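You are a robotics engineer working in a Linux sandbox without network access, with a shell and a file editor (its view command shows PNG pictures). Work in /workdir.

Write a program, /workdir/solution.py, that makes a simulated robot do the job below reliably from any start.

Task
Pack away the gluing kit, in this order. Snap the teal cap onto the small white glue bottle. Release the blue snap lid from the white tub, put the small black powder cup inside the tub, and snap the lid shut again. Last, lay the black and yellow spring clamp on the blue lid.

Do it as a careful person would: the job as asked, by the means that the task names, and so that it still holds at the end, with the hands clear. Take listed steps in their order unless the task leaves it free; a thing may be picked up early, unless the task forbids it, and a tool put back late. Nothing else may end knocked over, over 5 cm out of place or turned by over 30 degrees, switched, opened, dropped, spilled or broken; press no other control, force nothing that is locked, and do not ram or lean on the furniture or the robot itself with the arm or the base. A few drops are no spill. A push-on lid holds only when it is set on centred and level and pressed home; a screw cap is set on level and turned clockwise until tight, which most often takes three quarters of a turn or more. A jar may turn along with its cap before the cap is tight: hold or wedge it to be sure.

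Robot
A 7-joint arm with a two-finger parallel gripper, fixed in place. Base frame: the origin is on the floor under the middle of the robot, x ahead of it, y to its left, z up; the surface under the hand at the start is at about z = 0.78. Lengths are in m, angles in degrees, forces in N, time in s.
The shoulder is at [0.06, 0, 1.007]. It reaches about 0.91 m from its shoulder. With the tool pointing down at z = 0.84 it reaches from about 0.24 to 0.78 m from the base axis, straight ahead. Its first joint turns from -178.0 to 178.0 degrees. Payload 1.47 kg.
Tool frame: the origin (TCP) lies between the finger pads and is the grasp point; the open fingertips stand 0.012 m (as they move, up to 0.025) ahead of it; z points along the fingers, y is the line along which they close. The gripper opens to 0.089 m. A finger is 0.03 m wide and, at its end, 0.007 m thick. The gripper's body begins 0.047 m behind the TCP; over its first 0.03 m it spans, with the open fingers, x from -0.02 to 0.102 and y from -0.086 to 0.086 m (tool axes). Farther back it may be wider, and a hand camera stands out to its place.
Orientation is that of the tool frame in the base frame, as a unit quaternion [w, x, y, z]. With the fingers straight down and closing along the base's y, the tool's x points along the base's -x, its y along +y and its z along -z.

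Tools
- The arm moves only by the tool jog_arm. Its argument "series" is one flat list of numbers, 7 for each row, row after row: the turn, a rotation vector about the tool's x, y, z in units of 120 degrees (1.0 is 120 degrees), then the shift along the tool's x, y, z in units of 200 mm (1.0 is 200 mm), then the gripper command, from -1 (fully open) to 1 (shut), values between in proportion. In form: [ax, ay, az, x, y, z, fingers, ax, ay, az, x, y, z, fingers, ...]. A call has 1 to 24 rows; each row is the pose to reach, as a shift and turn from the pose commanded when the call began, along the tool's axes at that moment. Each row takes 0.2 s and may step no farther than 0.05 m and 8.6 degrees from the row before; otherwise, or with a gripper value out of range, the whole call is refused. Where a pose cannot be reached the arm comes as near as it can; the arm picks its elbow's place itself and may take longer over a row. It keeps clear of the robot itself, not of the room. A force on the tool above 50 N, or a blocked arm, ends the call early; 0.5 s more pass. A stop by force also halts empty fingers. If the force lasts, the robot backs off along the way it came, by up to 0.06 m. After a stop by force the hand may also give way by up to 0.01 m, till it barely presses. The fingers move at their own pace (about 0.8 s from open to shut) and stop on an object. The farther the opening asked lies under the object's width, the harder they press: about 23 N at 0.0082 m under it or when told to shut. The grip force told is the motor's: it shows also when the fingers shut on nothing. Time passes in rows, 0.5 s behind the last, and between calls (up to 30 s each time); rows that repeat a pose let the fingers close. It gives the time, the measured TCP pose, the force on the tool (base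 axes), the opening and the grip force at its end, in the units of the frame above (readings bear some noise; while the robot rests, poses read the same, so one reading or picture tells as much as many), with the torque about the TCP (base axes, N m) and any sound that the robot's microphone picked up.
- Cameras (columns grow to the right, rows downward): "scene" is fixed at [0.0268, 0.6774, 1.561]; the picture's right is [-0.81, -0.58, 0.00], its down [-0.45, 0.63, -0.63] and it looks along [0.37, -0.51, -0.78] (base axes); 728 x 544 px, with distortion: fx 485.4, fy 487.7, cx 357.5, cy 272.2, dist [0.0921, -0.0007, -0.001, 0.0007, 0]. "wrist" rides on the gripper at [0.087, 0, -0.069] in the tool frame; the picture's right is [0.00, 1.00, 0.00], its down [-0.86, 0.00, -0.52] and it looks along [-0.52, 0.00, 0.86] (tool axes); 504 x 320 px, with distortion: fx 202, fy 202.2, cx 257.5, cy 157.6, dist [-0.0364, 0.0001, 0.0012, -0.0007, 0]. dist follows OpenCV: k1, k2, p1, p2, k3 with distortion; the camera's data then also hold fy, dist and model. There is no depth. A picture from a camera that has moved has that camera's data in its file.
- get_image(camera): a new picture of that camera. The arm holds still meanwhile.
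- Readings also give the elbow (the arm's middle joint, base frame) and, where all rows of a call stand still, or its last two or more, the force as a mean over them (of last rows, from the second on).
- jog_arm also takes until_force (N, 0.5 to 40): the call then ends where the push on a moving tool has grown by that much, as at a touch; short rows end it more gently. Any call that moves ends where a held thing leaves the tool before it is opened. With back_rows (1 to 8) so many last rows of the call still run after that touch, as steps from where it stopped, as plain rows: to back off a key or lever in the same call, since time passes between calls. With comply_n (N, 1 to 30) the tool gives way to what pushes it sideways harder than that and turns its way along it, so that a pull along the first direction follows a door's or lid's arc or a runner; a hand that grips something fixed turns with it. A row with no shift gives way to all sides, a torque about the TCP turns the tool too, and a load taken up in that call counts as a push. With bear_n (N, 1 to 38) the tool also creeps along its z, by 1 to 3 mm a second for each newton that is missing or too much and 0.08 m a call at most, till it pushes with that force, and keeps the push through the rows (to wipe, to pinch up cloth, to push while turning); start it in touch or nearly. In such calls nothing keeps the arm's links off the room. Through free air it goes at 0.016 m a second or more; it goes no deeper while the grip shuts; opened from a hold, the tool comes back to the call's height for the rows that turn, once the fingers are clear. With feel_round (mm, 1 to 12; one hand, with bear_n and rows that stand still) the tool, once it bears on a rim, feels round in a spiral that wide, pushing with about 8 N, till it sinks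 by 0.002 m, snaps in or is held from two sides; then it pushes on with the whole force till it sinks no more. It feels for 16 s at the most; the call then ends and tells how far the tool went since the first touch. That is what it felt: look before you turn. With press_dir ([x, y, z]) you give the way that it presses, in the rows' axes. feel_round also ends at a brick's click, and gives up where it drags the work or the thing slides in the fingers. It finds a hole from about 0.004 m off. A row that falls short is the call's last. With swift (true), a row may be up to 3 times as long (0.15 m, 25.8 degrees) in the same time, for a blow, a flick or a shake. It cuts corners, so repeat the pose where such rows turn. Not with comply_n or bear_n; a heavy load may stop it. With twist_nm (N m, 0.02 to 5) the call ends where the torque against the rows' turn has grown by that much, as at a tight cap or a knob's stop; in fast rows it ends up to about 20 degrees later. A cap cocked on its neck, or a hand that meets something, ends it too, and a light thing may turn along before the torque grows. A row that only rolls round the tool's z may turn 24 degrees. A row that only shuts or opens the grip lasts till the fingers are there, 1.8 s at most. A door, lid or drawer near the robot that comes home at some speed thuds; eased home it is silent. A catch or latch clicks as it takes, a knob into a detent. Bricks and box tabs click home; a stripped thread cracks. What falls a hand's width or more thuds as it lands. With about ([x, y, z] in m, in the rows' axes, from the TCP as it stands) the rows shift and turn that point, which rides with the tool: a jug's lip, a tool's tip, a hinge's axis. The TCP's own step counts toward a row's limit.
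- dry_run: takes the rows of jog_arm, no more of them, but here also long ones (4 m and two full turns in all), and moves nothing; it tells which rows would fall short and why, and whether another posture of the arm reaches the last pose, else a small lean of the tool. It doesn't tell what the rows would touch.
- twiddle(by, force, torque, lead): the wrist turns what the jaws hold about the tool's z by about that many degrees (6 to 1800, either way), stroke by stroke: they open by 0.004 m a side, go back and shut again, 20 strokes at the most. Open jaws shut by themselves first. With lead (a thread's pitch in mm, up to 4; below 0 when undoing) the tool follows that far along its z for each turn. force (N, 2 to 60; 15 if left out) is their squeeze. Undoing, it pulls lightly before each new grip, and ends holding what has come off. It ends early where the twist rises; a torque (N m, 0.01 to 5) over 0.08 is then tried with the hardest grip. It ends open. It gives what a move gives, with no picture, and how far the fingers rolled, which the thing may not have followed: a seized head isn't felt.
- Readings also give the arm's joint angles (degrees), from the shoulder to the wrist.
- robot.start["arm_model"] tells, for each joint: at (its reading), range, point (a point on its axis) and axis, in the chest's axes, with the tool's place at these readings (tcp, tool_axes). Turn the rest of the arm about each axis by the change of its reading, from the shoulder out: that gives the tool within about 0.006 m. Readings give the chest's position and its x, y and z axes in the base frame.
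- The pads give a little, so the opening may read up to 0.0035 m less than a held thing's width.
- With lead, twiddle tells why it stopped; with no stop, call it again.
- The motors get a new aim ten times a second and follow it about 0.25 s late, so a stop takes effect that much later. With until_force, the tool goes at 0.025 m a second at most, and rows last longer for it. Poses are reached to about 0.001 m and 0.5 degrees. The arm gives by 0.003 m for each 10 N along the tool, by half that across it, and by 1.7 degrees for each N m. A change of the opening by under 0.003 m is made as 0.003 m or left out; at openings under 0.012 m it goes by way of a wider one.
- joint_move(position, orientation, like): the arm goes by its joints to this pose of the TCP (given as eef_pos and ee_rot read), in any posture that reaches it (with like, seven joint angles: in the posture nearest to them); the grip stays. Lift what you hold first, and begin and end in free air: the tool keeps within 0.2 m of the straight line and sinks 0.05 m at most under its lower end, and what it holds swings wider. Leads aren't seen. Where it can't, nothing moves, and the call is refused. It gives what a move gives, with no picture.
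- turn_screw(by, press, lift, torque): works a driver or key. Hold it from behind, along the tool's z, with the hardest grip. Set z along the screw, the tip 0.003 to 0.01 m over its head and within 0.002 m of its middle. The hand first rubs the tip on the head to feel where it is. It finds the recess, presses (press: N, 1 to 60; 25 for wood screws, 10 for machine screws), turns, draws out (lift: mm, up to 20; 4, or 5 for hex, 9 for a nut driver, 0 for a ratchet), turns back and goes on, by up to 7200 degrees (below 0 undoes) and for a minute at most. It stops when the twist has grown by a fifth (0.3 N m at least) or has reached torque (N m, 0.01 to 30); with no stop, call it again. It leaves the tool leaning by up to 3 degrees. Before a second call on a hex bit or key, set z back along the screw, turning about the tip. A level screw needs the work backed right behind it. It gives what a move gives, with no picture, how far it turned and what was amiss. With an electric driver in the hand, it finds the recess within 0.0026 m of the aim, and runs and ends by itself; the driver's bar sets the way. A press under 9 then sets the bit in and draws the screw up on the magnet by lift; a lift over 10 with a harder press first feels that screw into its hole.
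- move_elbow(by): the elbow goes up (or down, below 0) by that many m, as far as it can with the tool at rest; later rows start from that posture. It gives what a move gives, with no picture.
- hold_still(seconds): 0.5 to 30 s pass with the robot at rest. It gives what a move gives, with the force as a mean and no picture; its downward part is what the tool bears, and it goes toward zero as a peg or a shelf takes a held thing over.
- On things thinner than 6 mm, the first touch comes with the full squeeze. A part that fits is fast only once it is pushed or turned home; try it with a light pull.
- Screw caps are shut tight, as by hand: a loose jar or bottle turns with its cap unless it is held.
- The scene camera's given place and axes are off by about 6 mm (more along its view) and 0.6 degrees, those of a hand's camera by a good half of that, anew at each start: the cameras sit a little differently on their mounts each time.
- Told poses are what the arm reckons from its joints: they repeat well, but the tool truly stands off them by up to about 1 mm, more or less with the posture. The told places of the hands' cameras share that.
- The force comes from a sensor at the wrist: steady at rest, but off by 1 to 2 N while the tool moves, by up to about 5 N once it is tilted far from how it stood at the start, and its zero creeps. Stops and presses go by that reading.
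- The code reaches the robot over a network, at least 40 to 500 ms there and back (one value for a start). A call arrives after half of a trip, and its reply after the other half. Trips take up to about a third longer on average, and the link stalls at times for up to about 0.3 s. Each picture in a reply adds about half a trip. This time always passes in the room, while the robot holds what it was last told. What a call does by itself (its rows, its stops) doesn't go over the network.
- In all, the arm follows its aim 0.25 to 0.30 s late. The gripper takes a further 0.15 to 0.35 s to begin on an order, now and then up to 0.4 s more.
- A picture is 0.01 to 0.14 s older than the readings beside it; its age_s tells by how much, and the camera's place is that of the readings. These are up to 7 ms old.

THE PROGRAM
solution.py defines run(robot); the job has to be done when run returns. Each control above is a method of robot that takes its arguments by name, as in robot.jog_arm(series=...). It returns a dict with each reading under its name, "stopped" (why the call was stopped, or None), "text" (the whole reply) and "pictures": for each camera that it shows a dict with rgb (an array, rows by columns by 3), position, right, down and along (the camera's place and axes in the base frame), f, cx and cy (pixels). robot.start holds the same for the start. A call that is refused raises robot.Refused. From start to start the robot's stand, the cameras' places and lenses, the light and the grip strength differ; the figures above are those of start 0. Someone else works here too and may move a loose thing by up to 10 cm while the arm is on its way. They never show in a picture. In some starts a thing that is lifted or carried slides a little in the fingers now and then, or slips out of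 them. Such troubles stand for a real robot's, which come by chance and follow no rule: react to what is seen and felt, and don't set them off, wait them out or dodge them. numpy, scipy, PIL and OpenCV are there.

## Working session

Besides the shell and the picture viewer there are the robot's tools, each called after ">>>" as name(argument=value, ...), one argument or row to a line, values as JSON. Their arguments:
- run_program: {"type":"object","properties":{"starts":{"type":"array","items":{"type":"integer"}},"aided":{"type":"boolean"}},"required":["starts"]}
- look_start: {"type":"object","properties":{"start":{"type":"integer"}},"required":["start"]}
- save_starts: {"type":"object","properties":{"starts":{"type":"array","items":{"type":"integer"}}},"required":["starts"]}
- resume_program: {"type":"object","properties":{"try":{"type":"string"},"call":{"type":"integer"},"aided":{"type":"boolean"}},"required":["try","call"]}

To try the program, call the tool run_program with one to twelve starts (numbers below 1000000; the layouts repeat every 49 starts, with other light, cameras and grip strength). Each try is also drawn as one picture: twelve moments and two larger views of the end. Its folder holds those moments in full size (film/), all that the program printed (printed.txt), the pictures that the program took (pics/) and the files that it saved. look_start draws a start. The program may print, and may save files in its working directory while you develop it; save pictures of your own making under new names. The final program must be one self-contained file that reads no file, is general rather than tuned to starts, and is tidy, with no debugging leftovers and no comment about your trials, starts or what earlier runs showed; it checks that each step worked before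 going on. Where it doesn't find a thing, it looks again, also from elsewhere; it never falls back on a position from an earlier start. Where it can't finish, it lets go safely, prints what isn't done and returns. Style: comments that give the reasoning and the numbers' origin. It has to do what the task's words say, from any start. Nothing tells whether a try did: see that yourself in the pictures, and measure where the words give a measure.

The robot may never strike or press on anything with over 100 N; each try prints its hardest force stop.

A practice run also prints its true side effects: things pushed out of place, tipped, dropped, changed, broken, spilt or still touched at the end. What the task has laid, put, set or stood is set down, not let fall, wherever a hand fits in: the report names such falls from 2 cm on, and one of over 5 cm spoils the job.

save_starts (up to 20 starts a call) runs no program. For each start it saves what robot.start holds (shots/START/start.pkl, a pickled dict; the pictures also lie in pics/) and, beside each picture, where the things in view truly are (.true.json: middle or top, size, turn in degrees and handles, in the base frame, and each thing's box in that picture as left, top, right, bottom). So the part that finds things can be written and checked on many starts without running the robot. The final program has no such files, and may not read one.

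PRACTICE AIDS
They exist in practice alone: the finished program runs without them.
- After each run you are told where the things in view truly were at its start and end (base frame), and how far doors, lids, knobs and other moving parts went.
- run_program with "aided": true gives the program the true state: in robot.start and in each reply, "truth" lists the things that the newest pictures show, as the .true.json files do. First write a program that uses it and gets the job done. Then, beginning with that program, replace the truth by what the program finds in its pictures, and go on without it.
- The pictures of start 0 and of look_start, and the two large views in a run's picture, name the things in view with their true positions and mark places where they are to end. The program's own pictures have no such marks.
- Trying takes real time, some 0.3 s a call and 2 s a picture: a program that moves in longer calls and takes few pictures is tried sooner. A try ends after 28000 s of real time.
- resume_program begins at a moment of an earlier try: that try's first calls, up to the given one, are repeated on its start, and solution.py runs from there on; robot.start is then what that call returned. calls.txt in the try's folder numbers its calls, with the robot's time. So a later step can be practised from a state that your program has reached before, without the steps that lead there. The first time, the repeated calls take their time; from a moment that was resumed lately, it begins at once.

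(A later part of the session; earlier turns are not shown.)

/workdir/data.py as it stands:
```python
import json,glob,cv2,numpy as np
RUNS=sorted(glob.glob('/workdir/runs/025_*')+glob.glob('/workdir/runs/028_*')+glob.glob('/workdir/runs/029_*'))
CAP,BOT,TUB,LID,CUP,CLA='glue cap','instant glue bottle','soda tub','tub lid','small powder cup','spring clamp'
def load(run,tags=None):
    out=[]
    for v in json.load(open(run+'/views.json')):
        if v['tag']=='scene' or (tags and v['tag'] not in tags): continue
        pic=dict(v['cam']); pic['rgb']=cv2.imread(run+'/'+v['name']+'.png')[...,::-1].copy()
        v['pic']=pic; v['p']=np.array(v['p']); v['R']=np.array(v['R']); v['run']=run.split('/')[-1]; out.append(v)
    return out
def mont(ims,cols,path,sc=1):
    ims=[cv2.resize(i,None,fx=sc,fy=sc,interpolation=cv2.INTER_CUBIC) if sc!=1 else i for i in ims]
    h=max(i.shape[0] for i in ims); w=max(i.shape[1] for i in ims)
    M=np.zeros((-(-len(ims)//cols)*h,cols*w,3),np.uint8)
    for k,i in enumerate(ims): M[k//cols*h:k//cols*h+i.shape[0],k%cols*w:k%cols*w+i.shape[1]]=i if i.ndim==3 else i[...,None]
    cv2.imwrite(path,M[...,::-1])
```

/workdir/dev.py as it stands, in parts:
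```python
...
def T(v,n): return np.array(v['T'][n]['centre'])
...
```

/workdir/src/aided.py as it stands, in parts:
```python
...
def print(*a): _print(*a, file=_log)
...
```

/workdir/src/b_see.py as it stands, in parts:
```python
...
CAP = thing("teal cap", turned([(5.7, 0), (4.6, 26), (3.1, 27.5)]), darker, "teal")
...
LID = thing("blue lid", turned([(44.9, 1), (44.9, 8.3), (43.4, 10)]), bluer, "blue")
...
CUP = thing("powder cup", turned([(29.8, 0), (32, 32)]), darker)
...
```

```bash
cd /workdir && cat src/aided.py; cat dev.py; cat last.sh; cat mont.py; ls; ls runs | tail -30
```

```text
import json
_log = open('log.txt', 'w', buffering=1)
_print = print
def print(*a): _print(*a, file=_log)
class Dev:
    def __init__(s, robot):
        s.robot = robot; s.T = {}; s.log = []; s.n = 0
        s.arm = a = Arm(robot); s.see(robot.start)
        rd = a.read
        def read(r): rd(r); s.see(r)
        a.read = read; a.note = s.note
        s.rng = np.random.default_rng(int(robot.start['eef_pos'][0]*1e4))
    def see(s, r):
        h=[x for x in r['text'].split('\n') if x.startswith('heard') or 'left the tool' in x]
        if h: print('SOUND', r.get('time_s'), h)
        for t in r.get('truth') or []:
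            if 'yaw' not in t or 'size' not in t or 'jar' in t['name']: continue
            o = s.T.get(t['name'])
            if o and np.linalg.norm(np.subtract(o['centre'], t['centre'])) > .012 and np.linalg.norm(np.subtract(o['centre'], s.arm.p)) > .09 and getattr(s,'held',None)!=t['name'] and t['centre'][2]<.85 and abs(o['centre'][2]-t['centre'][2])<.003:
                print('MOVED', t['name'], o['centre'], t['centre'], o['yaw'], t['yaw'], 't', r.get('time_s'), 'hand', s.arm.p)
            s.T[t['name']] = t
    def xy(s, n): return np.array(s.T[n]['centre'])*[1,1,0]
    def pic(s, tag, cam='wrist'):
        r = s.robot.get_image(camera=cam); s.see(r); p = r['pictures'][cam]; s.n += 1
        name = 'v%02d_%s' % (s.n, tag)
        cv2.imwrite(name + '.png', p['rgb'][..., ::-1])
        s.log.append(dict(name=name, tag=tag, cam={k: np.array(v).tolist() for k, v in p.items() if k != 'rgb'}, p=s.arm.p.tolist(), R=s.arm.R.tolist(), width=s.arm.width, yaw=s.arm.yaw, pitch=s.arm.pitch, T={k: {a: v[a] for a in ('centre','yaw','tilt')} for k, v in s.T.items()}))
        json.dump(s.log, open('views.json', 'w'))
    def note(s, tag, *names):
        l = s.arm.reply
        extra=[x[:60] for x in l['text'].split('\n') if not x.startswith(('time_s','eef_pos','ee_rot','wrist_force','torque','grip_width','grasp_force','joint angles','elbow','chest','joints allow','mean force'))]
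        print(tag, 't', l['time_s'], 'p', l['eef_pos'], 'F', l['wrist_force'], 'T', l['torque'], 'w', l['grip_width'], l['grasp_force'], '|', ' '.join('%s %s t%s' % (n[-3:], s.T[n]['centre'], s.T[n]['tilt']) for n in s.watch), extra or '')
    def room(s, p, yaw, pitch, w, skip):
        S = [(0,y*(w/2+.004),.008,.016) for y in (-1,1)]+[(0,y*(w/2+.012),-.02,.02) for y in (-1,1)]+[(0,y*(w/2+.022),-.055,.024) for y in (-1,1)]+[(0,0,-.1,.055),(0,0,-.16,.05),(.087,0,-.072,.028),(0,0,-.22,.06),(0,0,-.28,.075)]
        S = np.array(S); C = p + S[:, :3] @ attitude(yaw, pitch).T; best = 1
        for n, t in s.T.items():
            if n in skip: continue
            r = max(t['size'][:2]) / 2 * (1.15 if abs(t['size'][0]-t['size'][1])>.01 else 1)
            d = np.hypot(np.maximum(0, np.linalg.norm(C[:, :2] - t['centre'][:2], axis=1) - r), np.maximum(0, C[:, 2] - t['foot_top_z'][1])) - S[:, 3]
            best = min(best, d.min())
        return best
    def pick(s, opts, f):
        sc = [min(f(o), .02) for o in opts]
        return opts[int(np.argmax(sc))]
    def yaws(s, p): return list(azimuth(p) + s.rng.permutation(np.arange(50, 311, 20)))

CAP,BOT,TUB,LID,CUP,CLA='glue cap','instant glue bottle','soda tub','tub lid','small powder cup','spring clamp'
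def run(robot):
    d = Dev(robot); a = d.arm; Z = .78; d.watch = ()
    if LID not in d.T: d.pic('scene','scene')
    az0 = azimuth(d.xy(LID)) if LID in d.T else azimuth(a.p)
    for k, da in enumerate((32, 0, -32)):
        az = az0 + da; p = at(BASE_AXIS, Z + .27) + heading(az) * .42
        if k == 0: a.unfold(p + UP*.03, az + 180); a.opening = 0
        a.move(p, az + 180, -25); d.pic('survey')
    # calibration
    for k, dy in enumerate((45, 135, 225, 315)):
        lid = d.xy(LID); y = azimuth(lid) + dy
        if k == 0: a.move(at(lid, Z + .2), y, 0); d.pic('lidhigh')
        a.place(at(lid, Z + (.125, .16)[k % 2]) + heading(y) * .045 + heading(y + 90) * (.03, .03, -.03, -.03)[k], y, 0); d.pic('calib')
    d.watch = (LID,); a.move(at(d.xy(LID), Z + .115)); a.feel(at(d.xy(LID), Z + .085)); d.note('lid touch'); a.move(at(a.p, Z + .16))
    # cap
    d.watch = (CAP, BOT); a.opening = .04
    y = d.pick(d.yaws(d.xy(CAP)), lambda y: d.room(at(d.xy(CAP), Z + .038), y, 0, .04, [CAP]))
    a.move(at(d.xy(CAP), Z + .16) + heading(y) * .02, y); d.pic('caphigh')
    a.move(at(d.xy(CAP), Z + .16)); a.place(at(d.xy(CAP), Z + .075)); d.pic('caplow')
    a.place(at(d.xy(CAP), Z + .06)); a.feel(at(d.xy(CAP), Z + .038)); a.place(at(d.xy(CAP), Z + .038)); d.pic('capat'); a.grip(0); d.note('cap grip'); d.held = CAP
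    a.move(at(a.p, Z + .135), step=.02); d.pic('caphand'); d.note('cap up')
    for side in (.05, -.05):
        a.place(at(d.xy(BOT), Z + .135) + heading(y + 90) * side + heading(y) * .01); d.pic('botside')
    a.place(at(d.xy(BOT), Z + .132)); d.pic('botover'); d.note('over')
    a.feel(at(d.xy(BOT), Z + .097), 3); d.note('touch')
    a.grip(.04); d.note('let go'); a.move(at(a.p, Z + .135)); d.pic('capped'); d.note('seated'); d.held = None
    a.grip(0); a.place(at(d.xy(CAP), Z + .135)); a.feel(at(a.p, Z + .11)); d.note('top'); ok = a.press(); print('CAP', ok)
    a.move(at(a.p, Z + .135)); a.feel(at(a.p, Z + .11)); d.note('retouch')
    a.move(at(a.p, Z + .17))
    # release
    d.watch = (TUB, LID); a.opening = WIDE; az = azimuth(d.xy(TUB))
    rel = d.pick([r * sg for r in (70, 80, 90, 60, 100, 110) for sg in d.rng.permutation([1, -1])], lambda r: min(d.room(at(d.xy(TUB), Z + .045) - heading(az + r) * b, az + r + 180, -78, WIDE, [TUB, LID]) for b in (.015, .09)))
    y = az + rel + 180; u = -heading(y); print('rel', rel)
    a.move(at(d.xy(TUB), Z + .16) - u * .03, y); d.pic('lidlook')
    R = attitude(y, -78); off = R @ [.015, 0, .0145]; corner = lambda: at(d.xy(TUB), Z + .063 - .002 - .026 * np.tan(np.radians(12))) + u * .004
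    a.move(corner() - off - u * .075 + UP * .1, y, -78); a.place(corner() - off - u * .075); d.pic('lidside')
    a.place(corner() - off - u * .06); a.feel(corner() - off, 3); a.place(corner() - off); d.note('in'); a.grip(0); d.note('grip')
    ok = False
    down = [float(x) for x in a.R.T @ -UP]
    a.jog([(STILL, STILL)] * 5, bear_n=6, press_dir=down); d.note('bear')
    for k in range(8):
        a.jog([(np.cross(UP, u) * .5 * (i + 1), STILL) for i in range(4)], bear_n=6 + 2 * max(0, k - 2), press_dir=[float(x) for x in a.R.T @ -UP], about=[.012, 0, .011]); a.pitch += 2
        if a.heard('pop'): ok = True; break
    print('POP', ok, k)
    a.jog([(np.cross(UP, u) * .5 * (i + 1), STILL) for i in range(16)], bear_n=6, press_dir=[float(x) for x in a.R.T @ -UP], about=[.012, 0, .011]); a.pitch += 8; d.note('lever on')
    a.grip(WIDE); d.note('open'); a.move(a.p - u * .075, step=.015); d.pic('popside'); d.note('out'); a.move(at(a.p, Z + .16))
    # lid off
    sg = -1
    a.move(at(d.xy(LID), Z + .16), y, 0); d.pic('loose')
    def take(z, y):
        g = heading(y) * sg
        for k in range(6):
            a.move(at(d.xy(LID), z + .05) + g * .043, y); d.pic('lidnear'); a.place(at(d.xy(LID), z + .02) + g * .043); a.feel(at(d.xy(LID), z) + g * .043); a.feel(at(d.xy(LID), z) + g * .029, 3); d.note('at lid'); a.grip(.083); a.jog([(STILL, STILL)] * 3); d.note('lid grip')
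            if a.reply['grasp_force'] > 8: break
            a.grip(WIDE); a.move(a.p + g * .012)
        print('TRIES', k + 1); d.held = LID
    opts = [(d.xy(TUB) + heading(an) * r, yy) for r in (.125, .15) for an in (-25, 0, -45, 100, 125) for yy in d.yaws(d.xy(TUB))]
    def sroom(o):
        sp, yy = o
        return min(d.room(at(sp, Z + .015) + heading(yy) * sg * .035, yy, 0, WIDE, [LID]), min(np.linalg.norm(sp[:2] - t['centre'][:2]) - .046 - max(t['size'][:2]) / 2 for n, t in d.T.items() if n != LID), d.room(at(d.xy(TUB), Z + .075) + heading(yy) * sg * .035, yy, 0, WIDE, [LID, TUB]))
    spot, yl = d.pick(opts, sroom); print('spot', spot, yl, sroom((spot, yl))); g = heading(yl) * sg
    a.move(at(a.p, Z + .16), yl); take(Z + .075, yl)
    a.move(at(a.p, Z + .105), step=.01); d.pic('lidhand'); d.note('lid up')
    a.move(at(spot, Z + .105) + g * .031); a.move(at(a.p, Z + .035)); a.feel(at(a.p, Z + .005)); d.note('lid set'); a.grip(WIDE); a.move(a.p + g * .008); a.move(at(a.p, Z + .16)); d.pic('lidparked'); d.note('parked'); d.held = None
    # cup
    d.watch = (CUP, TUB); a.opening = .022
    y = d.pick(d.yaws(d.xy(CUP)), lambda y: d.room(at(d.xy(CUP), Z + .044), y, 0, .036, [CUP]))
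    a.move(at(d.xy(CUP), Z + .16) + heading(y) * .04, y); d.pic('cuphigh')
    a.move(at(d.xy(CUP), Z + .16)); a.place(at(d.xy(CUP), Z + .09)); d.pic('cuplow')
    a.place(at(d.xy(CUP), Z + .065)); a.feel(at(d.xy(CUP), Z + .0445)); a.grip(.036); d.note('spread'); d.held = CUP
    a.move(at(a.p, Z + .128), step=.015); d.pic('cuphand'); d.note('cup up')
    a.move(at(d.xy(TUB), Z + .128) + heading(y) * .045, step=.025); d.pic('tublook'); a.place(at(d.xy(TUB), Z + .125)); d.pic('tubover'); d.note('over')
    a.feel(at(d.xy(TUB), Z + .04), 1.5); d.note('cup down'); a.grip(.022); a.move(at(a.p, Z + .135), step=.02); a.move(a.p + heading(y) * .06); d.pic('cupin'); d.note('cup in'); d.held = None
    # lid on
    d.watch = (LID, TUB); a.opening = WIDE; a.move(at(a.p, Z + .16))
    a.move(at(d.xy(LID), Z + .16) + g * .03, yl); d.pic('lidlook2'); take(Z + .016, yl)
    a.move(at(a.p, Z + .11), step=.02); d.pic('lidhand'); d.note('lid up'); off = at(a.p - d.xy(LID), 0)
    a.move(at(d.xy(TUB), Z + .11) + heading(yl) * .03); d.pic('tublook2')
    a.place(at(d.xy(TUB), Z + .092) + off); d.pic('lidover'); a.feel(at(d.xy(TUB), Z + .07) + off); d.note('lid down')
    a.grip(WIDE); a.move(a.p + g * .008); a.move(at(a.p, Z + .125)); a.move(at(d.xy(LID), Z + .125) + heading(yl) * .03); d.pic('lidon'); d.note('lid on'); d.held = None
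    a.grip(0); a.place(at(d.xy(LID), Z + .11)); a.feel(at(d.xy(LID), Z + .09)); d.note('touch'); ok = a.press(); print('LID', ok)
    a.move(at(a.p, Z + .11)); a.feel(at(a.p, Z + .09)); d.note('retouch'); a.move(at(a.p, Z + .16))
    # clamp
    d.watch = (CLA, LID); a.opening = .075
    def clamp(): y = d.T[CLA]['yaw']; return d.xy(CLA) - heading(y + 90) * .018, y
    c, yc = clamp(); y = yc + 180 * d.rng.integers(2); print('clamp yaw', y)
    a.move(at(c, Z + .18) + heading(y) * .05, y); d.pic('clamphigh'); c, yc = clamp(); grip = c + heading(yc) * .02
    a.move(at(grip, Z + .16)); a.place(at(grip, Z + .1)); d.pic('clamplow'); a.move(at(grip, Z + .06)); a.feel(at(grip, Z + .026), 3); a.grip(0); d.note('clamp grip'); d.held = CLA
    a.move(at(a.p, Z + .125), step=.02); d.pic('clamphand'); d.note('clamp up')
    a.move(at(d.xy(LID), Z + .125) + heading(y + 90) * .09 * np.sign(heading(y + 90) @ (a.p - d.xy(LID)))); d.pic('lidlook3')
    a.place(at(d.xy(LID), Z + .115) + heading(yc) * .02); d.pic('clampover'); a.feel(at(a.p, Z + .09)); d.note('laid'); a.grip(.075); a.move(at(a.p, Z + .18), step=.02); a.move(at(d.xy(LID), Z + .2) + heading(y) * .06); d.pic('end'); d.note('end')
from data import *
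exec(open('/workdir/src/a_arm.py').read()); exec(open('/workdir/src/b_see.py').read().replace('CAP = thing','KCAP = thing').replace('LID = thing','KLID = thing').replace('TUB = thing','KTUB = thing').replace('CUP = thing','KCUP = thing'))
K=dict(cap=KCAP,lid=KLID,tub=KTUB,cup=KCUP,bottle=BOTTLE,clamp=CLAMP)
def T(v,n): return np.array(v['T'][n]['centre'])
def draw(view,parts,pose,s=4,pad=12,extra=None):
    pts,_,nor=view.outline(parts,pose,90); px=view.project(posed(pts,pose))
    lo=np.clip(px.min(0)-pad,0,[500,316]).astype(int); hi=np.clip(px.max(0)+pad,4,[504,320]).astype(int)
    im=np.clip(view.rgb,0,255).astype(np.uint8)[lo[1]:hi[1],lo[0]:hi[0]]
    if s<0: s=-s/max(im.shape[:2])
    im=cv2.resize(im,None,fx=s,fy=s,interpolation=cv2.INTER_CUBIC)
    for q in px: cv2.circle(im,tuple(((q-lo+.5)*s).astype(int)),1,(255,0,0),-1)
    if extra: cv2.putText(im,extra,(2,12),0,.4,(255,255,0),1)
    return im
def mk(v,mount,margin=2):
    w=View(v['pic'],mount)
    for b in hand_blocks(v['width']): w.hide(v['p']+b@v['R'].T,margin)
    return w
def truepose(v,k):
    if k=='clamp': y=v['T'][CLA]['yaw']; return upright(T(v,CLA)-heading(y+90)*.022-UP*.012,y)
    n,h=dict(cap=(CAP,.014),bottle=(BOT,.043),cup=(CUP,.016),tub=(TUB,.035),lid=(LID,.005))[k]
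    return upright(T(v,n)-UP*h)
#!/bin/bash
d=$(ls -d /workdir/runs/* | tail -${1:-1} | head -1); cat $d/log.txt 2>/dev/null || cat $d/printed.txt
import sys,cv2,numpy as np
# mont.py out cols scale files...
out,cols,sc=sys.argv[1],int(sys.argv[2]),float(sys.argv[3])
ims=[cv2.imread(f) for f in sys.argv[4:]]
ims=[cv2.resize(i,None,fx=sc,fy=sc,interpolation=cv2.INTER_CUBIC) for i in ims]
for i,f in zip(ims,sys.argv[4:]): cv2.putText(i,'/'.join(f.split('/')[-2:]),(4,14),0,.45,(0,255,255),1)
h=max(i.shape[0] for i in ims); w=max(i.shape[1] for i in ims)
rows=-(-len(ims)//cols); M=np.zeros((rows*h,cols*w,3),np.uint8)
for k,i in enumerate(ims): M[k//cols*h:k//cols*h+i.shape[0],k%cols*w:k%cols*w+i.shape[1]]=i
cv2.imwrite(out,M)
data.py
dev.py
last.sh
lib0.py
mont.py
mounts.pkl
pics
runs
shots
solution.py
src
start0
t10.py
t11.py
t2.py
t3.py
t4.py
t5.py
t6.py
t7.py
t8.py
t9.py
t_cal.py
tab.py
021_start2
022_start1
022_start2
023_start2
024_start2
025_start1
025_start2
025_start3
025_start4
025_start5
025_start6
026_start6
027_start6
028_start2
028_start6
028_start7
028_start8
029_start10
029_start11
029_start13
029_start15
029_start16
029_start17
029_start18
029_start9
030_start16
031_start13
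031_start16
031_start2
031_start5
```

```bash
cd /workdir && cat t11.py; cat data.py; cat solution.py | tail -60; cat runs/029_start11/log.txt | cut -c1-260
```

```text
from dev import *
import time
ims=[]
for r in sorted(glob.glob('runs/031_*')):
    vs=load(r); mount=np.zeros(6); views=[mk(v,mount,12) for v in vs]; lid=truepose(vs[-1],'lid')
    pose=refine(views[7:],KLID,lid,[.01,.01,0,0,0,0],[.004]*3+[.006]*3,reaches=(16,8,4,3,2))
    print(r,np.round(mount[:3]*1e3,1),np.round(np.degrees(mount[3:]),2),[round(scores([w],KLID,pose)[0],2) for w in views])
    t=time.time(); P=relief(views[:7],.78); print(len(P),'%.1fs'%(time.time()-t))
    im=np.zeros((480,480,3),np.uint8)
    for p in P[np.argsort(P[:,2])]:
        j,i=(240-(p-lid[:3])[1::-1]*400).astype(int); h=p[2]-.78
        c=(90,90,90) if h<.012 else tuple(int(x) for x in cv2.applyColorMap(np.uint8([[min(255,h/.16*255)]]),cv2.COLORMAP_JET)[0,0,::-1]); cv2.circle(im,(int(j),int(i)),1,c,-1)
    for n,t in vs[-1]['T'].items():
        j,i=(240-(np.array(t['centre'])-lid[:3])[1::-1]*400).astype(int); cv2.putText(im,n[-5:],(int(j),int(i)),0,.35,(255,255,255),1)
    ims.append(im); out=[]
    for k in ('cap','bottle','cup','clamp'):
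        t=time.time(); tr=truepose(vs[-1],k)
        G=clamp_guesses(views[:7],.78) if k=='clamp' else sweep(views[:7:2],K[k],upright(at(lid,.78)),.5)
        sl=[.01,.01,0,0,0,.1*(k=='clamp')]
        s,p=best_fit(views[:7],K[k],G,sl); s2,p2=best_fit(views[:7],K[k],[g for g in G if apart(g[1],tr)>.03],sl)
        out.append('%s %.2f/%.2f e%.1f %.1fs'%(k,s,s2,apart(p,tr)*1e3,time.time()-t))
    print(out, np.degrees(p[5]))
ims+= [v['pic']['rgb'][:, 12:492] for v in vs[:7:2]]
mont(ims,4,'/tmp/m1.png')
import json,glob,cv2,numpy as np
RUNS=sorted(glob.glob('/workdir/runs/025_*')+glob.glob('/workdir/runs/028_*')+glob.glob('/workdir/runs/029_*'))
CAP,BOT,TUB,LID,CUP,CLA='glue cap','instant glue bottle','soda tub','tub lid','small powder cup','spring clamp'
def load(run,tags=None):
    out=[]
    for v in json.load(open(run+'/views.json')):
        if v['tag']=='scene' or (tags and v['tag'] not in tags): continue
        pic=dict(v['cam']); pic['rgb']=cv2.imread(run+'/'+v['name']+'.png')[...,::-1].copy()
        v['pic']=pic; v['p']=np.array(v['p']); v['R']=np.array(v['R']); v['run']=run.split('/')[-1]; out.append(v)
    return out
def mont(ims,cols,path,sc=1):
    ims=[cv2.resize(i,None,fx=sc,fy=sc,interpolation=cv2.INTER_CUBIC) if sc!=1 else i for i in ims]
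    h=max(i.shape[0] for i in ims); w=max(i.shape[1] for i in ims)
    M=np.zeros((-(-len(ims)//cols)*h,cols*w,3),np.uint8)
    for k,i in enumerate(ims): M[k//cols*h:k//cols*h+i.shape[0],k%cols*w:k%cols*w+i.shape[1]]=i if i.ndim==3 else i[...,None]
    cv2.imwrite(path,M[...,::-1])
                    shifts = np.mgrid[-3:4, -3:4, :1].reshape(3, -1).T * 0.002
                    score = scores(views, CLAMP, pose, shifts)
                    found.append((score.max(), pose + [*shifts[score.argmax()], 0, 0, 0]))
    return found


def best_fit(views, thing, guesses, slack):
    """Refine the most promising guesses; the best (score, pose), or (0, None)."""
    poses = [refine(views, thing, pose, slack) for score, pose in sorted(guesses, key=lambda guess: -guess[0])[:5] if score > 0.1]
    return max(((scores(views, thing, pose)[0], pose) for pose in poses), key=lambda fit: fit[0], default=(0, None))


def relief(views, table):
    """Points in space on the sharp edges of a row of overlapping views. For each height in turn
    the neighbours are laid over a view; an edge is at the height where both of them match it."""
    greys = [np.log(view.rgb.mean(2) + 10) for view in views]
    details = [grey - cv2.GaussianBlur(grey, (0, 0), 3) for grey in greys]
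    heights = table + np.arange(-0.04, 0.2, 0.004)
    square = np.float32([[150, 60], [350, 60], [350, 200], [150, 200]])
    points = []
    for i, view in list(enumerate(views))[1:-1]:
        rows, columns = np.nonzero((np.linalg.norm(view.edge, axis=2) > 0.7) & (cv2.erode(view.open, np.ones((9, 9))) > 0))
        misfit = np.zeros((len(heights), len(rows)))
        for level, z in enumerate(heights):
            for j in (i - 1, i + 1):
                warp = cv2.getPerspectiveTransform(views[j].project(view.on_level(square, z)).astype(np.float32), square)
                laid = cv2.warpPerspective(details[j] * views[j].open, warp, view.open.shape[::-1])
                differ, total = (cv2.blur(image, (9, 9))[rows, columns] for image in
                                 (np.abs(details[i] - laid), np.abs(details[i]) + np.abs(laid)))
                misfit[level] += differ / (total + 1e-3) / 2        # 0 if alike, about 0.7 by chance
        best = misfit.argmin(0)
        rival = np.where(np.abs(heights[:, None] - heights[best]) > 0.015, misfit, 1).min(0)
        sure = (misfit.min(0) < np.minimum(0.35, 0.75 * rival)) & (best > 0) & (best < len(heights) - 1)
        points.append(view.on_level(np.stack([columns, rows], 1)[sure], heights[best[sure]]))
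    points = np.vstack(points)
    crowded = cKDTree(points).query_ball_point(points, 0.012, return_length=True) > 12      # lone points are mismatches
    return np.unique((points[crowded] / 0.006).round(), axis=0) * 0.006

import json
def run(robot):
    a = Arm(robot); log = []; T = {}
    def see(r):
        for t in r.get('truth') or []:
            if 'yaw' in t and 'size' in t: T[t['name']] = {k: t[k] for k in ('centre','yaw','tilt','size')}
    see(robot.start)
    def pic(tag):
        r = robot.get_image(camera='wrist'); see(r); p = r['pictures']['wrist']; name = 'v%02d_%s' % (len(log), tag)
        cv2.imwrite(name + '.png', p['rgb'][..., ::-1])
        log.append(dict(name=name, tag=tag, cam={k: np.array(v).tolist() for k, v in p.items() if k != 'rgb'}, p=a.p.tolist(), R=a.axes.tolist(), width=a.width, yaw=a.yaw, pitch=a.pitch, T=dict(T)))
        json.dump(log, open('views.json', 'w'))
    az0 = 30 if 'tub lid' not in T else azimuth(np.array(T['tub lid']['centre']))
    for k, da in enumerate(range(39, -40, -13)):
        az = az0 + da; p = at(SHOULDER, .78 + .3) + heading(az) * (.44, .5)[k % 2]
        if k == 0: a.swing(p + UP * .02, az + 180); a.opening = 0
        a.move(p, az + 180, -31); pic('survey')
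    lid = np.array(T['tub lid']['centre'])
    for k, dy in enumerate((60, 140, 220, 300)):
        y = azimuth(lid) + dy
        a.move(at(lid, .78 + (.13, .18)[k % 2]) + heading(y) * .045 + heading(y + 90) * (.03, .03, -.03, -.03)[k], y, 0); pic('calib')
    print(a.reaches(a.p + [.05, 0, 0], a.yaw, 0), a.reaches(a.p + [.6, 0, 0], a.yaw, 0), a.reaches(at(lid, .824), azimuth(lid) + 250, -78), a.reaches(at(lid, .824), azimuth(lid) + 20, -78))
lid touch t 35.8 p [0.4388, 0.1559, 0.8773] F [-0.2, -0.4, 0.9] T [0.02, 0.02, 0.0] w 0.0 15.1 | lid [0.438, 0.156, 0.848] t0 ['stopped in row 7: the force on the tool changed by as much a']
cap grip t 58.5 p [0.6079, -0.0419, 0.8183] F [-0.1, -0.1, -0.1] T [0.03, -0.02, 0.0] w 0.0135 20.4 | cap [0.608, -0.042, 0.794] t0 tle [0.679, 0.029, 0.823] t0 
cap up t 60.3 p [0.6074, -0.0415, 0.9149] F [-0.2, -0.1, -0.1] T [0.02, -0.04, 0.0] w 0.0135 21.5 | cap [0.608, -0.042, 0.89] t0 tle [0.679, 0.029, 0.823] t0 
over t 71.5 p [0.679, 0.0292, 0.912] F [-0.1, -0.1, 0.1] T [0.01, -0.02, 0.0] w 0.0132 20.7 | cap [0.679, 0.029, 0.887] t0 tle [0.679, 0.029, 0.823] t0 
touch t 74.6 p [0.6795, 0.0294, 0.8855] F [-0.3, -0.2, 0.9] T [0.02, -0.04, 0.01] w 0.0127 20.9 | cap [0.68, 0.029, 0.861] t0 tle [0.68, 0.029, 0.823] t0 ['stopped in row 9: the force on the tool changed by as much a']
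let go t 76.3 p [0.6794, 0.0294, 0.8855] F [-0.1, 0.0, 0.1] T [0.01, -0.03, 0.01] w 0.04 0.0 | cap [0.679, 0.029, 0.861] t0 tle [0.68, 0.029, 0.823] t0 
seated t 77.5 p [0.6794, 0.0292, 0.915] F [-0.4, 0.0, 0.2] T [0.0, -0.08, 0.0] w 0.04 0.0 | cap [0.679, 0.029, 0.861] t0 tle [0.68, 0.029, 0.823] t0 
top t 83.0 p [0.6795, 0.0293, 0.8991] F [-0.3, -0.1, 0.9] T [0.0, -0.07, 0.0] w 0.0 14.1 | cap [0.68, 0.029, 0.861] t0 tle [0.68, 0.029, 0.823] t0 ['stopped in row 6: the force on the tool changed by as much a']
SOUND 90.3 ['heard: snap']
press 18 t 90.3 p [0.6798, 0.029, 0.8975] F [-2.9, -0.6, 17.7] T [0.05, -0.01, 0.0] w 0.0 14.7 | cap [0.68, 0.029, 0.86] t1 tle [0.68, 0.029, 0.823] t0 ['heard: snap']
eased [-0.0024  0.0002  0.    ] t 93.0 p [0.679, 0.0292, 0.898] F [0.1, -0.1, 0.4] T [0.01, -0.03, 0.0] w 0.0 16.1 | cap [0.679, 0.029, 0.86] t1 tle [0.679, 0.029, 0.823] t0 
CAP True
retouch t 96.2 p [0.6794, 0.0289, 0.898] F [-0.3, -0.1, 1.1] T [0.01, -0.03, 0.0] w 0.0 15.1 | cap [0.68, 0.029, 0.86] t0 tle [0.68, 0.029, 0.823] t0 ['stopped in row 7: the force on the tool changed by as much a']
rel 70
in t 118.6 p [0.4387, 0.1426, 0.8236] F [-2.7, 2.2, -0.9] T [0.07, -0.09, -0.37] w 0.0887 0.1 | tub [0.438, 0.156, 0.815] t0 lid [0.438, 0.156, 0.848] t0 
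grip t 120.5 p [0.4388, 0.1425, 0.8241] F [-2.8, 2.1, -0.8] T [0.05, -0.11, -0.39] w 0.0795 19.9 | tub [0.438, 0.157, 0.815] t0 lid [0.438, 0.157, 0.848] t0 
bear t 122.3 p [0.4389, 0.1426, 0.8239] F [-3.8, 1.5, 4.3] T [0.24, -0.18, -0.32] w 0.0795 20.5 | tub [0.438, 0.157, 0.815] t0 lid [0.438, 0.157, 0.848] t0 
SOUND 130.5 ['heard: pop']
POP True 4
lever on t 134.5 p [0.4396, 0.1397, 0.8278] F [-2.1, 1.9, 7.0] T [0.09, 0.06, -0.26] w 0.0795 20.7 | tub [0.439, 0.157, 0.815] t0 lid [0.439, 0.157, 0.851] t4 
open t 136.4 p [0.4396, 0.1395, 0.8278] F [-2.2, 2.4, -0.7] T [-0.08, -0.16, -0.27] w 0.0885 0.0 | tub [0.439, 0.157, 0.815] t0 lid [0.439, 0.156, 0.849] t0 
out t 138.2 p [0.4415, 0.0652, 0.8257] F [-2.4, 2.1, -0.7] T [-0.06, -0.19, -0.31] w 0.0885 0.0 | tub [0.439, 0.157, 0.815] t0 lid [0.439, 0.156, 0.849] t0 
spot [0.55228847 0.10417272 0.        ] 192.50168518414495 0.03699999999999996
at lid t 155.3 p [0.4671, 0.1623, 0.8554] F [-0.2, 0.0, 0.1] T [-0.01, -0.05, 0.0] w 0.0885 0.2 | tub [0.439, 0.157, 0.815] t0 lid [0.439, 0.156, 0.849] t0 
lid grip t 159.0 p [0.4671, 0.1622, 0.8555] F [-0.3, 0.0, 0.6] T [0.01, -0.05, 0.0] w 0.086 20.1 | tub [0.439, 0.156, 0.815] t0 lid [0.439, 0.156, 0.85] t0 
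TRIES 1
lid up t 160.4 p [0.4666, 0.1626, 0.8843] F [-0.1, 0.0, 0.0] T [0.01, -0.03, 0.0] w 0.086 20.2 | tub [0.438, 0.156, 0.815] t0 lid [0.438, 0.157, 0.879] t1 
lid set t 166.2 p [0.5828, 0.1114, 0.7939] F [-0.9, 0.0, 1.1] T [0.07, -0.09, 0.02] w 0.086 19.7 | tub [0.438, 0.156, 0.815] t0 lid [0.554, 0.105, 0.788] t0 ['stopped in row 8: the force on the tool changed by as much a']
parked t 170.6 p [0.5909, 0.1128, 0.9397] F [-0.6, -0.2, -0.3] T [0.04, -0.09, 0.0] w 0.0887 0.1 | tub [0.438, 0.156, 0.815] t0 lid [0.553, 0.105, 0.785] t0 
spread t 183.8 p [0.5442, 0.262, 0.8248] F [-0.2, 0.1, 0.1] T [0.02, -0.09, 0.01] w 0.0348 0.1 | cup [0.544, 0.262, 0.797] t1 tub [0.438, 0.156, 0.815] t0 
cup up t 185.8 p [0.5435, 0.2616, 0.9083] F [-0.3, -0.2, -0.3] T [0.03, -0.05, 0.01] w 0.0352 0.1 | cup [0.544, 0.262, 0.88] t0 tub [0.438, 0.156, 0.815] t0 
over t 193.6 p [0.4378, 0.1557, 0.9047] F [-0.3, 0.0, -0.8] T [0.01, -0.06, 0.01] w 0.0352 0.0 | cup [0.438, 0.156, 0.876] t0 tub [0.438, 0.156, 0.815] t0 
cup down t 198.9 p [0.4378, 0.1563, 0.8339] F [-0.6, 0.0, -0.4] T [0.02, -0.1, 0.0] w 0.0352 0.1 | cup [0.438, 0.157, 0.807] t1 tub [0.438, 0.156, 0.815] t0 ['stopped in row 20: the force on the tool changed by as much ']
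cup in t 203.6 p [0.3807, 0.1374, 0.9151] F [-0.7, 0.1, 0.3] T [0.01, -0.11, 0.01] w 0.022 0.0 | cup [0.439, 0.156, 0.806] t3 tub [0.438, 0.156, 0.815] t0 
at lid t 217.6 p [0.5818, 0.1115, 0.7961] F [-0.3, 0.0, 0.2] T [0.01, -0.04, 0.0] w 0.0887 0.0 | lid [0.553, 0.105, 0.785] t0 tub [0.438, 0.156, 0.815] t0 
lid grip t 221.1 p [0.5815, 0.1116, 0.796] F [-0.5, -0.2, 0.6] T [0.04, -0.08, 0.0] w 0.0865 19.2 | lid [0.553, 0.106, 0.785] t0 tub [0.438, 0.156, 0.815] t0 
TRIES 1
SOUND 222.9 ['stopped in row 5: the held thing left the tool; the commanded pose is now the measured one']
lid up t 222.9 p [0.5814, 0.1111, 0.8783] F [-0.2, -0.1, 0.1] T [0.01, -0.02, 0.01] w 0.0828 0.1 | lid [0.557, 0.105, 0.785] t0 tub [0.438, 0.156, 0.815] t0 ['stopped in row 5: the held thing left the tool; the commande']
lid down t 232.1 p [0.4625, 0.1622, 0.8496] F [-0.6, -0.2, 0.2] T [0.04, -0.09, 0.0] w 0.0828 0.1 | lid [0.557, 0.105, 0.785] t0 tub [0.438, 0.156, 0.815] t0 
lid on t 237.1 p [0.5278, 0.0981, 0.9053] F [-0.2, -0.2, 0.2] T [0.05, -0.04, 0.0] w 0.0887 0.1 | lid [0.557, 0.105, 0.785] t0 tub [0.438, 0.156, 0.815] t0 
touch t 244.3 p [0.5572, 0.1049, 0.8703] F [-0.4, -0.2, 0.2] T [0.04, -0.08, 0.01] w 0.0 16.7 | lid [0.557, 0.105, 0.785] t0 tub [0.438, 0.156, 0.815] t0 
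press 34 t 259.0 p [0.5587, 0.1056, 0.8134] F [-1.0, 1.6, 34.5] T [-0.03, 0.34, -0.02] w 0.0 14.7 | lid [0.558, 0.105, 0.785] t0 tub [0.438, 0.156, 0.815] t0 
press 38 t 260.9 p [0.5586, 0.1056, 0.8134] F [0.0, 2.9, 38.2] T [-0.03, 0.44, -0.04] w 0.0 14.8 | lid [0.558, 0.105, 0.785] t0 tub [0.438, 0.156, 0.815] t0 
eased [-0.0099 -0.0048  0.    ] t 263.6 p [0.557, 0.1056, 0.8139] F [-0.6, -0.2, 0.3] T [0.04, -0.09, 0.0] w 0.0 16.9 | lid [0.556, 0.105, 0.785] t0 tub [0.438, 0.156, 0.815] t0 
LID False
retouch t 267.1 p [0.5572, 0.1052, 0.8699] F [-0.5, -0.1, 0.4] T [0.03, -0.07, 0.01] w 0.0 16.5 | lid [0.556, 0.105, 0.785] t0 tub [0.438, 0.156, 0.815] t0 
clamp yaw -45.0
clamp grip t 285.9 p [0.2865, 0.3981, 0.8057] F [-0.8, 0.0, 0.0] T [0.02, -0.13, 0.02] w 0.0585 20.5 | amp [0.287, 0.429, 0.793] t1 lid [0.556, 0.105, 0.785] t0 
SOUND 287.7 ['stopped in row 5: the held thing left the tool; the commanded pose is now the measured one']
clamp up t 287.7 p [0.2865, 0.3984, 0.8978] F [-0.8, 0.3, -0.1] T [-0.04, -0.11, 0.01] w 0.032 2.3 | amp [0.297, 0.43, 0.792] t2 lid [0.556, 0.105, 0.785] t0 ['stopped in row 5: the held thing left the tool; the commande']
laid t 297.9 p [0.5705, 0.0905, 0.8698] F [-0.5, 0.1, 0.4] T [0.01, -0.09, 0.02] w 0.0 16.6 | amp [0.297, 0.43, 0.792] t2 lid [0.556, 0.105, 0.785] t0 
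end t 302.8 p [0.5985, 0.0632, 0.9795] F [-0.9, 0.0, 0.1] T [0.01, -0.14, 0.01] w 0.0752 0.0 | amp [0.297, 0.43, 0.792] t2 lid [0.556, 0.105, 0.785] t0 
```

View /workdir/start0/pics/000_scene.png

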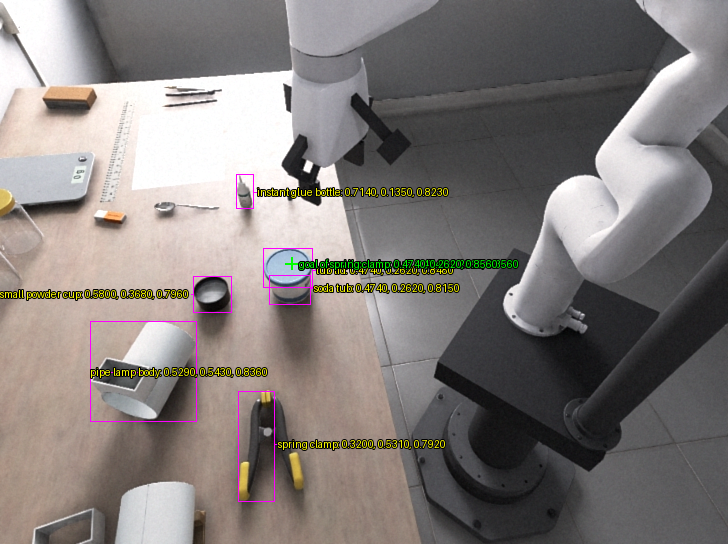

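```bash
cd /workdir && cat > t12.py <<'EOF'
from dev import *
held=dict(caphand=CAP,botside=CAP,botover=CAP,lidhand=LID,cuphand=CUP,tublook=CUP,tubover=CUP,tublook2=LID,lidover=LID,clamphand=CLA,lidlook3=CLA,clampover=CLA)
for r in RUNS:
    out=[]
    for v in load(r,held):
        n=held[v['tag']]; d=v['R'].T@(T(v,n)-v['p'])*1000
        out.append('%s(%d,%d,%d t%d)'%(v['tag'][:5],*np.round(d),v['T'][n]['tilt']))
    print(r[-11:],' '.join(out))
EOF
python t12.py; grep -h -B2 -A2 "left the tool" runs/028_start7/log.txt runs/029_start13/log.txt runs/029_start15/log.txt | cut -c1-220
```

```text
/025_start1 capha(-1,0,24 t0) botsi(-1,0,24 t0) botsi(-1,0,24 t1) botov(-1,0,24 t0) lidha(-31,0,6 t0) cupha(0,0,27 t0) tublo(1,0,27 t1) tubov(1,0,27 t0) lidha(-31,0,13 t1) tublo(-31,0,12 t1) lidov(-31,0,12 t1) clamp(20,22,11 t2) lidlo(20,21,11 t2) clamp(21,22,12 t2)
/025_start2 capha(1,0,24 t0) botsi(0,0,25 t0) botsi(0,0,25 t0) botov(0,0,24 t1) lidha(61,0,37 t0) cupha(1,0,28 t0) tublo(0,0,28 t1) tubov(-1,0,28 t0)
/025_start3 capha(0,0,23 t1) botsi(0,0,24 t0) botsi(0,0,25 t0) botov(0,0,24 t1) lidha(-31,0,6 t0) cupha(0,0,27 t0) tublo(1,0,28 t1) tubov(0,0,27 t1) lidha(-31,0,12 t0) tublo(-31,1,12 t0) lidov(-30,1,12 t0) clamp(23,22,14 t2) lidlo(25,22,12 t3) clamp(26,22,13 t3)
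/025_start4 capha(1,-1,24 t1) botsi(1,-1,23 t1) botsi(0,-1,23 t1) botov(1,-1,23 t1) lidha(-31,0,5 t1) cupha(0,0,27 t1) tublo(0,0,28 t1) tubov(0,0,28 t1) lidha(-30,0,11 t1) tublo(-30,0,12 t1) lidov(-31,0,12 t1) clamp(-23,-22,13 t2) lidlo(-22,-22,13 t2) clamp(-22,-22,13 t1)
/025_start5 capha(0,0,25 t0) botsi(0,0,24 t1) botsi(0,0,25 t1) botov(-1,0,25 t1) lidha(-30,0,6 t0) cupha(0,0,28 t1) tublo(0,0,28 t1) tubov(0,0,27 t1) lidha(-31,0,11 t1) tublo(-31,0,11 t0) lidov(-32,0,12 t2) clamp(-21,-23,12 t1) lidlo(-21,-22,13 t1) clamp(-22,-22,13 t1)
/025_start6 capha(0,0,24 t1) botsi(0,0,24 t1) botsi(0,0,24 t1) botov(0,0,25 t1) lidha(61,-1,36 t0) cupha(0,0,27 t0) tublo(1,0,28 t1) tubov(1,0,28 t1) lidha(62,1,41 t0) tublo(30,-1,43 t0) lidov(54,1,24 t6) clamp(-34,23,112 t2) lidlo(207,-18,113 t2) clamp(225,72,105 t2)
/028_start2 capha(1,0,25 t0) botsi(0,0,24 t0) botsi(0,0,25 t0) botov(0,0,25 t0) lidha(-28,0,6 t0) cupha(0,0,27 t1) tublo(0,0,28 t0) tubov(0,1,28 t0) lidha(-29,0,12 t1) tublo(-29,0,12 t0) lidov(-29,0,12 t1) clamp(-23,-22,13 t2) lidlo(-23,-21,14 t2) clamp(-23,-22,14 t2)
/028_start6 capha(0,0,24 t0) botsi(-1,0,24 t0) botsi(0,0,24 t0) botov(0,0,24 t1) lidha(-30,1,6 t0) cupha(1,-1,28 t0) tublo(0,0,27 t0) tubov(0,1,28 t0) lidha(-28,0,11 t0) tublo(-28,0,12 t0) lidov(-28,0,12 t0) clamp(83,39,112 t2) lidlo(361,11,114 t2) clamp(382,99,102 t2)
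/028_start7 capha(0,0,24 t0) botsi(0,0,23 t0) botsi(1,0,24 t0) botov(0,0,24 t1) lidha(-28,0,6 t1) cupha(0,0,28 t1) tublo(0,0,28 t0) tubov(0,0,28 t0) lidha(-29,0,11 t0) tublo(-30,0,12 t0) lidov(-29,0,12 t0) clamp(-23,-22,13 t1) lidlo(-22,-21,13 t1) clamp(-23,-21,14 t1)
/028_start8 capha(0,1,25 t0) botsi(0,0,24 t0) botsi(0,0,24 t0) botov(0,0,24 t0) lidha(-30,0,5 t0) cupha(0,0,27 t1) tublo(0,0,28 t1) tubov(0,1,28 t1) lidha(-29,0,12 t1) tublo(-29,1,12 t0) lidov(-29,0,12 t0) clamp(-22,-21,15 t1) lidlo(-22,-22,14 t1) clamp(-22,-21,14 t1)
029_start10 capha(0,0,25 t1) botsi(0,0,25 t0) botsi(0,0,25 t0) botov(0,1,24 t1) lidha(-29,0,6 t0) cupha(1,0,28 t1) tublo(0,0,28 t1) tubov(0,0,27 t1) lidha(-30,0,12 t0) tublo(-30,0,12 t0) lidov(-30,0,12 t0) clamp(-22,-22,13 t1) lidlo(-24,-22,13 t2) clamp(-28,-21,12 t6)
029_start11 capha(0,-1,25 t0) botsi(1,-1,25 t0) botsi(0,0,24 t0) botov(0,0,25 t0) lidha(-29,-1,5 t1) cupha(0,0,28 t0) tublo(0,1,28 t0) tubov(0,0,29 t0) lidha(-25,1,93 t0) tublo(135,76,106 t0) lidov(80,76,87 t0) clamp(15,30,106 t2) lidlo(412,-43,112 t2) clamp(434,45,102 t2)
029_start13 capha(0,0,122 t0) botsi(-53,-128,122 t0) botsi(-52,-28,121 t0) botov(-63,-78,117 t0) lidha(-28,0,6 t1) cupha(0,0,28 t0) tublo(0,0,28 t0) tubov(-1,0,28 t1) lidha(-32,0,89 t0) tublo(106,98,105 t0) lidov(44,99,86 t0) clamp(-24,-22,13 t3) lidlo(-23,-21,13 t3) clamp(-24,-22,14 t3)
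029_start15 capha(0,0,24 t1) botsi(0,1,24 t1) botsi(0,0,24 t1) botov(0,0,25 t1) lidha(-30,0,6 t1) cupha(0,0,28 t0) tublo(-1,0,28 t1) tubov(0,1,28 t1) lidha(-53,6,101 t0) tublo(90,97,105 t0) lidov(7,102,87 t0) clamp(-23,-22,13 t1) lidlo(-22,-21,13 t1) clamp(-22,-22,13 t1)
029_start16 capha(0,0,23 t1) botsi(0,0,24 t1) botsi(0,1,24 t1) botov(0,0,23 t1) lidha(-30,0,6 t1) cupha(1,0,27 t1) tublo(0,0,27 t1) tubov(0,0,28 t1) lidha(-29,1,12 t0) tublo(-29,0,12 t1) lidov(-30,1,12 t0) clamp(-21,-22,13 t2) lidlo(-21,-21,13 t2) clamp(-21,-21,13 t2)
029_start17 capha(0,0,24 t1) botsi(0,1,24 t1) botsi(0,0,25 t1) botov(0,0,24 t1) lidha(-28,1,6 t1) cupha(0,1,27 t1) tublo(1,0,27 t1) tubov(0,0,27 t1) lidha(-29,0,10 t1) tublo(-29,0,10 t1) lidov(-30,0,10 t1) clamp(-22,-23,13 t2) lidlo(-21,-21,13 t2) clamp(-22,-21,12 t2)
029_start18 capha(0,0,24 t1) botsi(0,-1,23 t1) botsi(1,0,24 t1) botov(0,0,24 t1) lidha(-29,0,6 t0) cupha(0,1,28 t0) tublo(0,0,28 t0) tubov(0,0,27 t0) lidha(-28,0,12 t0) tublo(-28,0,12 t0) lidov(-28,0,12 t0) clamp(-23,-22,14 t2) lidlo(-23,-21,14 t2) clamp(-24,-21,14 t1)
/029_start9 capha(0,0,23 t1) botsi(-1,0,24 t1) botsi(-1,1,24 t0) botov(0,0,25 t0) lidha(-30,0,6 t0) cupha(0,0,29 t0) tublo(0,-1,29 t0) tubov(0,1,28 t0) lidha(-31,-1,12 t0) tublo(-31,0,12 t1) lidov(-31,0,12 t0) clamp(-22,-21,12 t1) lidlo(-20,-21,13 t2) clamp(-22,-22,12 t1)
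TRIES 1
lid up t 152.8 p [0.43, 0.2012, 0.8846] F [0.0, -0.1, 0.0] T [0.05, 0.01, 0.0] w 0.0868 17.6 | tub [0.403, 0.191, 0.815] t0 lid [0.403, 0.192, 0.879] t1 
SOUND 157.8 ['stopped in row 5: the held thing left the tool; the commanded pose is now the measured one']
lid set t 157.8 p [0.5457, 0.1507, 0.799] F [0.0, -0.3, 0.2] T [0.07, 0.01, 0.0] w 0.0795 0.1 | tub [0.403, 0.191, 0.815] t0 lid [0.509, 0.138, 0.785] t0 ['stopped in row 5: the held thing left the tool; the commande']
parked t 161.5 p [0.5521, 0.1528, 0.9399] F [0.1, 0.1, 0.3] T [0.02, 0.03, 0.0] w 0.0885 0.1 | tub [0.403, 0.191, 0.815] t0 lid [0.509, 0.138, 0.785] t0 
spread t 176.9 p [0.5092, 0.2974, 0.8244] F [-0.1, 0.2, 0.2] T [0.0, 0.01, 0.0] w 0.0353 0.1 | cup [0.509, 0.297, 0.796] t0 tub [0.403, 0.191, 0.815] t0 
--
lid touch t 39.5 p [0.4032, 0.2625, 0.8774] F [-0.2, -0.2, 0.4] T [0.0, -0.03, -0.01] w 0.0 21.9 | lid [0.404, 0.262, 0.848] t0 ['stopped in row 7: the force on the tool changed by as much a']
cap grip t 56.1 p [0.5732, 0.0637, 0.8178] F [-0.1, 0.1, -0.1] T [-0.01, 0.0, 0.0] w 0.0136 27.8 | cap [0.573, 0.064, 0.794] t1 tle [0.643, 0.135, 0.823] t0 
SOUND 58.0 ['stopped in row 5: the held thing left the tool; the commanded pose is now the measured one']
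cap up t 58.0 p [0.5734, 0.0644, 0.916] F [-0.1, -0.3, -0.2] T [0.05, -0.02, -0.02] w 0.0 22.7 | cap [0.573, 0.064, 0.794] t0 tle [0.643, 0.135, 0.823] t0 ['stopped in row 5: the held thing left the tool; the commande']
over t 71.4 p [0.6427, 0.1353, 0.9117] F [-0.1, -0.3, -0.1] T [0.04, -0.02, 0.01] w 0.0 22.6 | cap [0.573, 0.064, 0.794] t0 tle [0.643, 0.135, 0.823] t0 
touch t 74.3 p [0.6432, 0.135, 0.8903] F [-0.4, -0.2, 0.9] T [0.02, -0.04, 0.01] w 0.0 22.7 | cap [0.573, 0.064, 0.794] t0 tle [0.643, 0.135, 0.823] t0 ['stopped in row 8: the force on the tool changed by as much a']
--
lid grip t 226.3 p [0.5465, 0.2233, 0.7962] F [-0.3, -0.2, 0.0] T [0.06, -0.05, 0.0] w 0.0868 18.6 | lid [0.521, 0.21, 0.785] t0 tub [0.405, 0.261, 0.815] t0 
TRIES 1
SOUND 228.0 ['stopped in row 5: the held thing left the tool; the commanded pose is now the measured one']
lid up t 228.0 p [0.5463, 0.2226, 0.8735] F [-0.5, -0.3, -0.6] T [0.06, -0.07, -0.01] w 0.0828 0.1 | lid [0.518, 0.208, 0.785] t0 tub [0.405, 0.261, 0.815] t0 ['stopped in row 5: the held thing left the tool; the command
lid down t 238.6 p [0.4332, 0.2754, 0.8502] F [0.0, -0.3, -0.2] T [0.06, -0.01, 0.01] w 0.0828 0.0 | lid [0.518, 0.208, 0.785] t0 tub [0.405, 0.261, 0.815] t0 
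lid on t 243.6 p [0.4924, 0.1944, 0.9056] F [-0.1, -0.4, -0.4] T [0.05, -0.03, 0.0] w 0.0888 0.1 | lid [0.518, 0.208, 0.785] t0 tub [0.405, 0.261, 0.815] t0 
--
lid grip t 239.7 p [0.6143, 0.2215, 0.7966] F [-0.6, 0.1, -0.2] T [-0.03, -0.08, 0.01] w 0.0868 18.3 | lid [0.588, 0.21, 0.785] t0 tub [0.475, 0.263, 0.815] t0 
TRIES 1
SOUND 241.6 ['stopped in row 5: the held thing left the tool; the commanded pose is now the measured one']
lid up t 241.6 p [0.6137, 0.2212, 0.8857] F [0.4, 0.1, -0.2] T [-0.02, 0.06, 0.01] w 0.0832 0.0 | lid [0.567, 0.196, 0.785] t0 tub [0.475, 0.263, 0.815] t0 ['stopped in row 5: the held thing left the tool; the commande']
lid down t 252.0 p [0.5212, 0.2881, 0.8494] F [-0.4, 0.5, -0.1] T [-0.09, -0.05, 0.01] w 0.0832 0.1 | lid [0.567, 0.196, 0.785] t0 tub [0.475, 0.263, 0.815] t0 
lid on t 257.3 p [0.5387, 0.1852, 0.9052] F [0.0, -0.2, -0.1] T [0.02, 0.0, 0.0] w 0.0889 0.0 | lid [0.567, 0.196, 0.785] t0 tub [0.475, 0.263, 0.815] t0 
```

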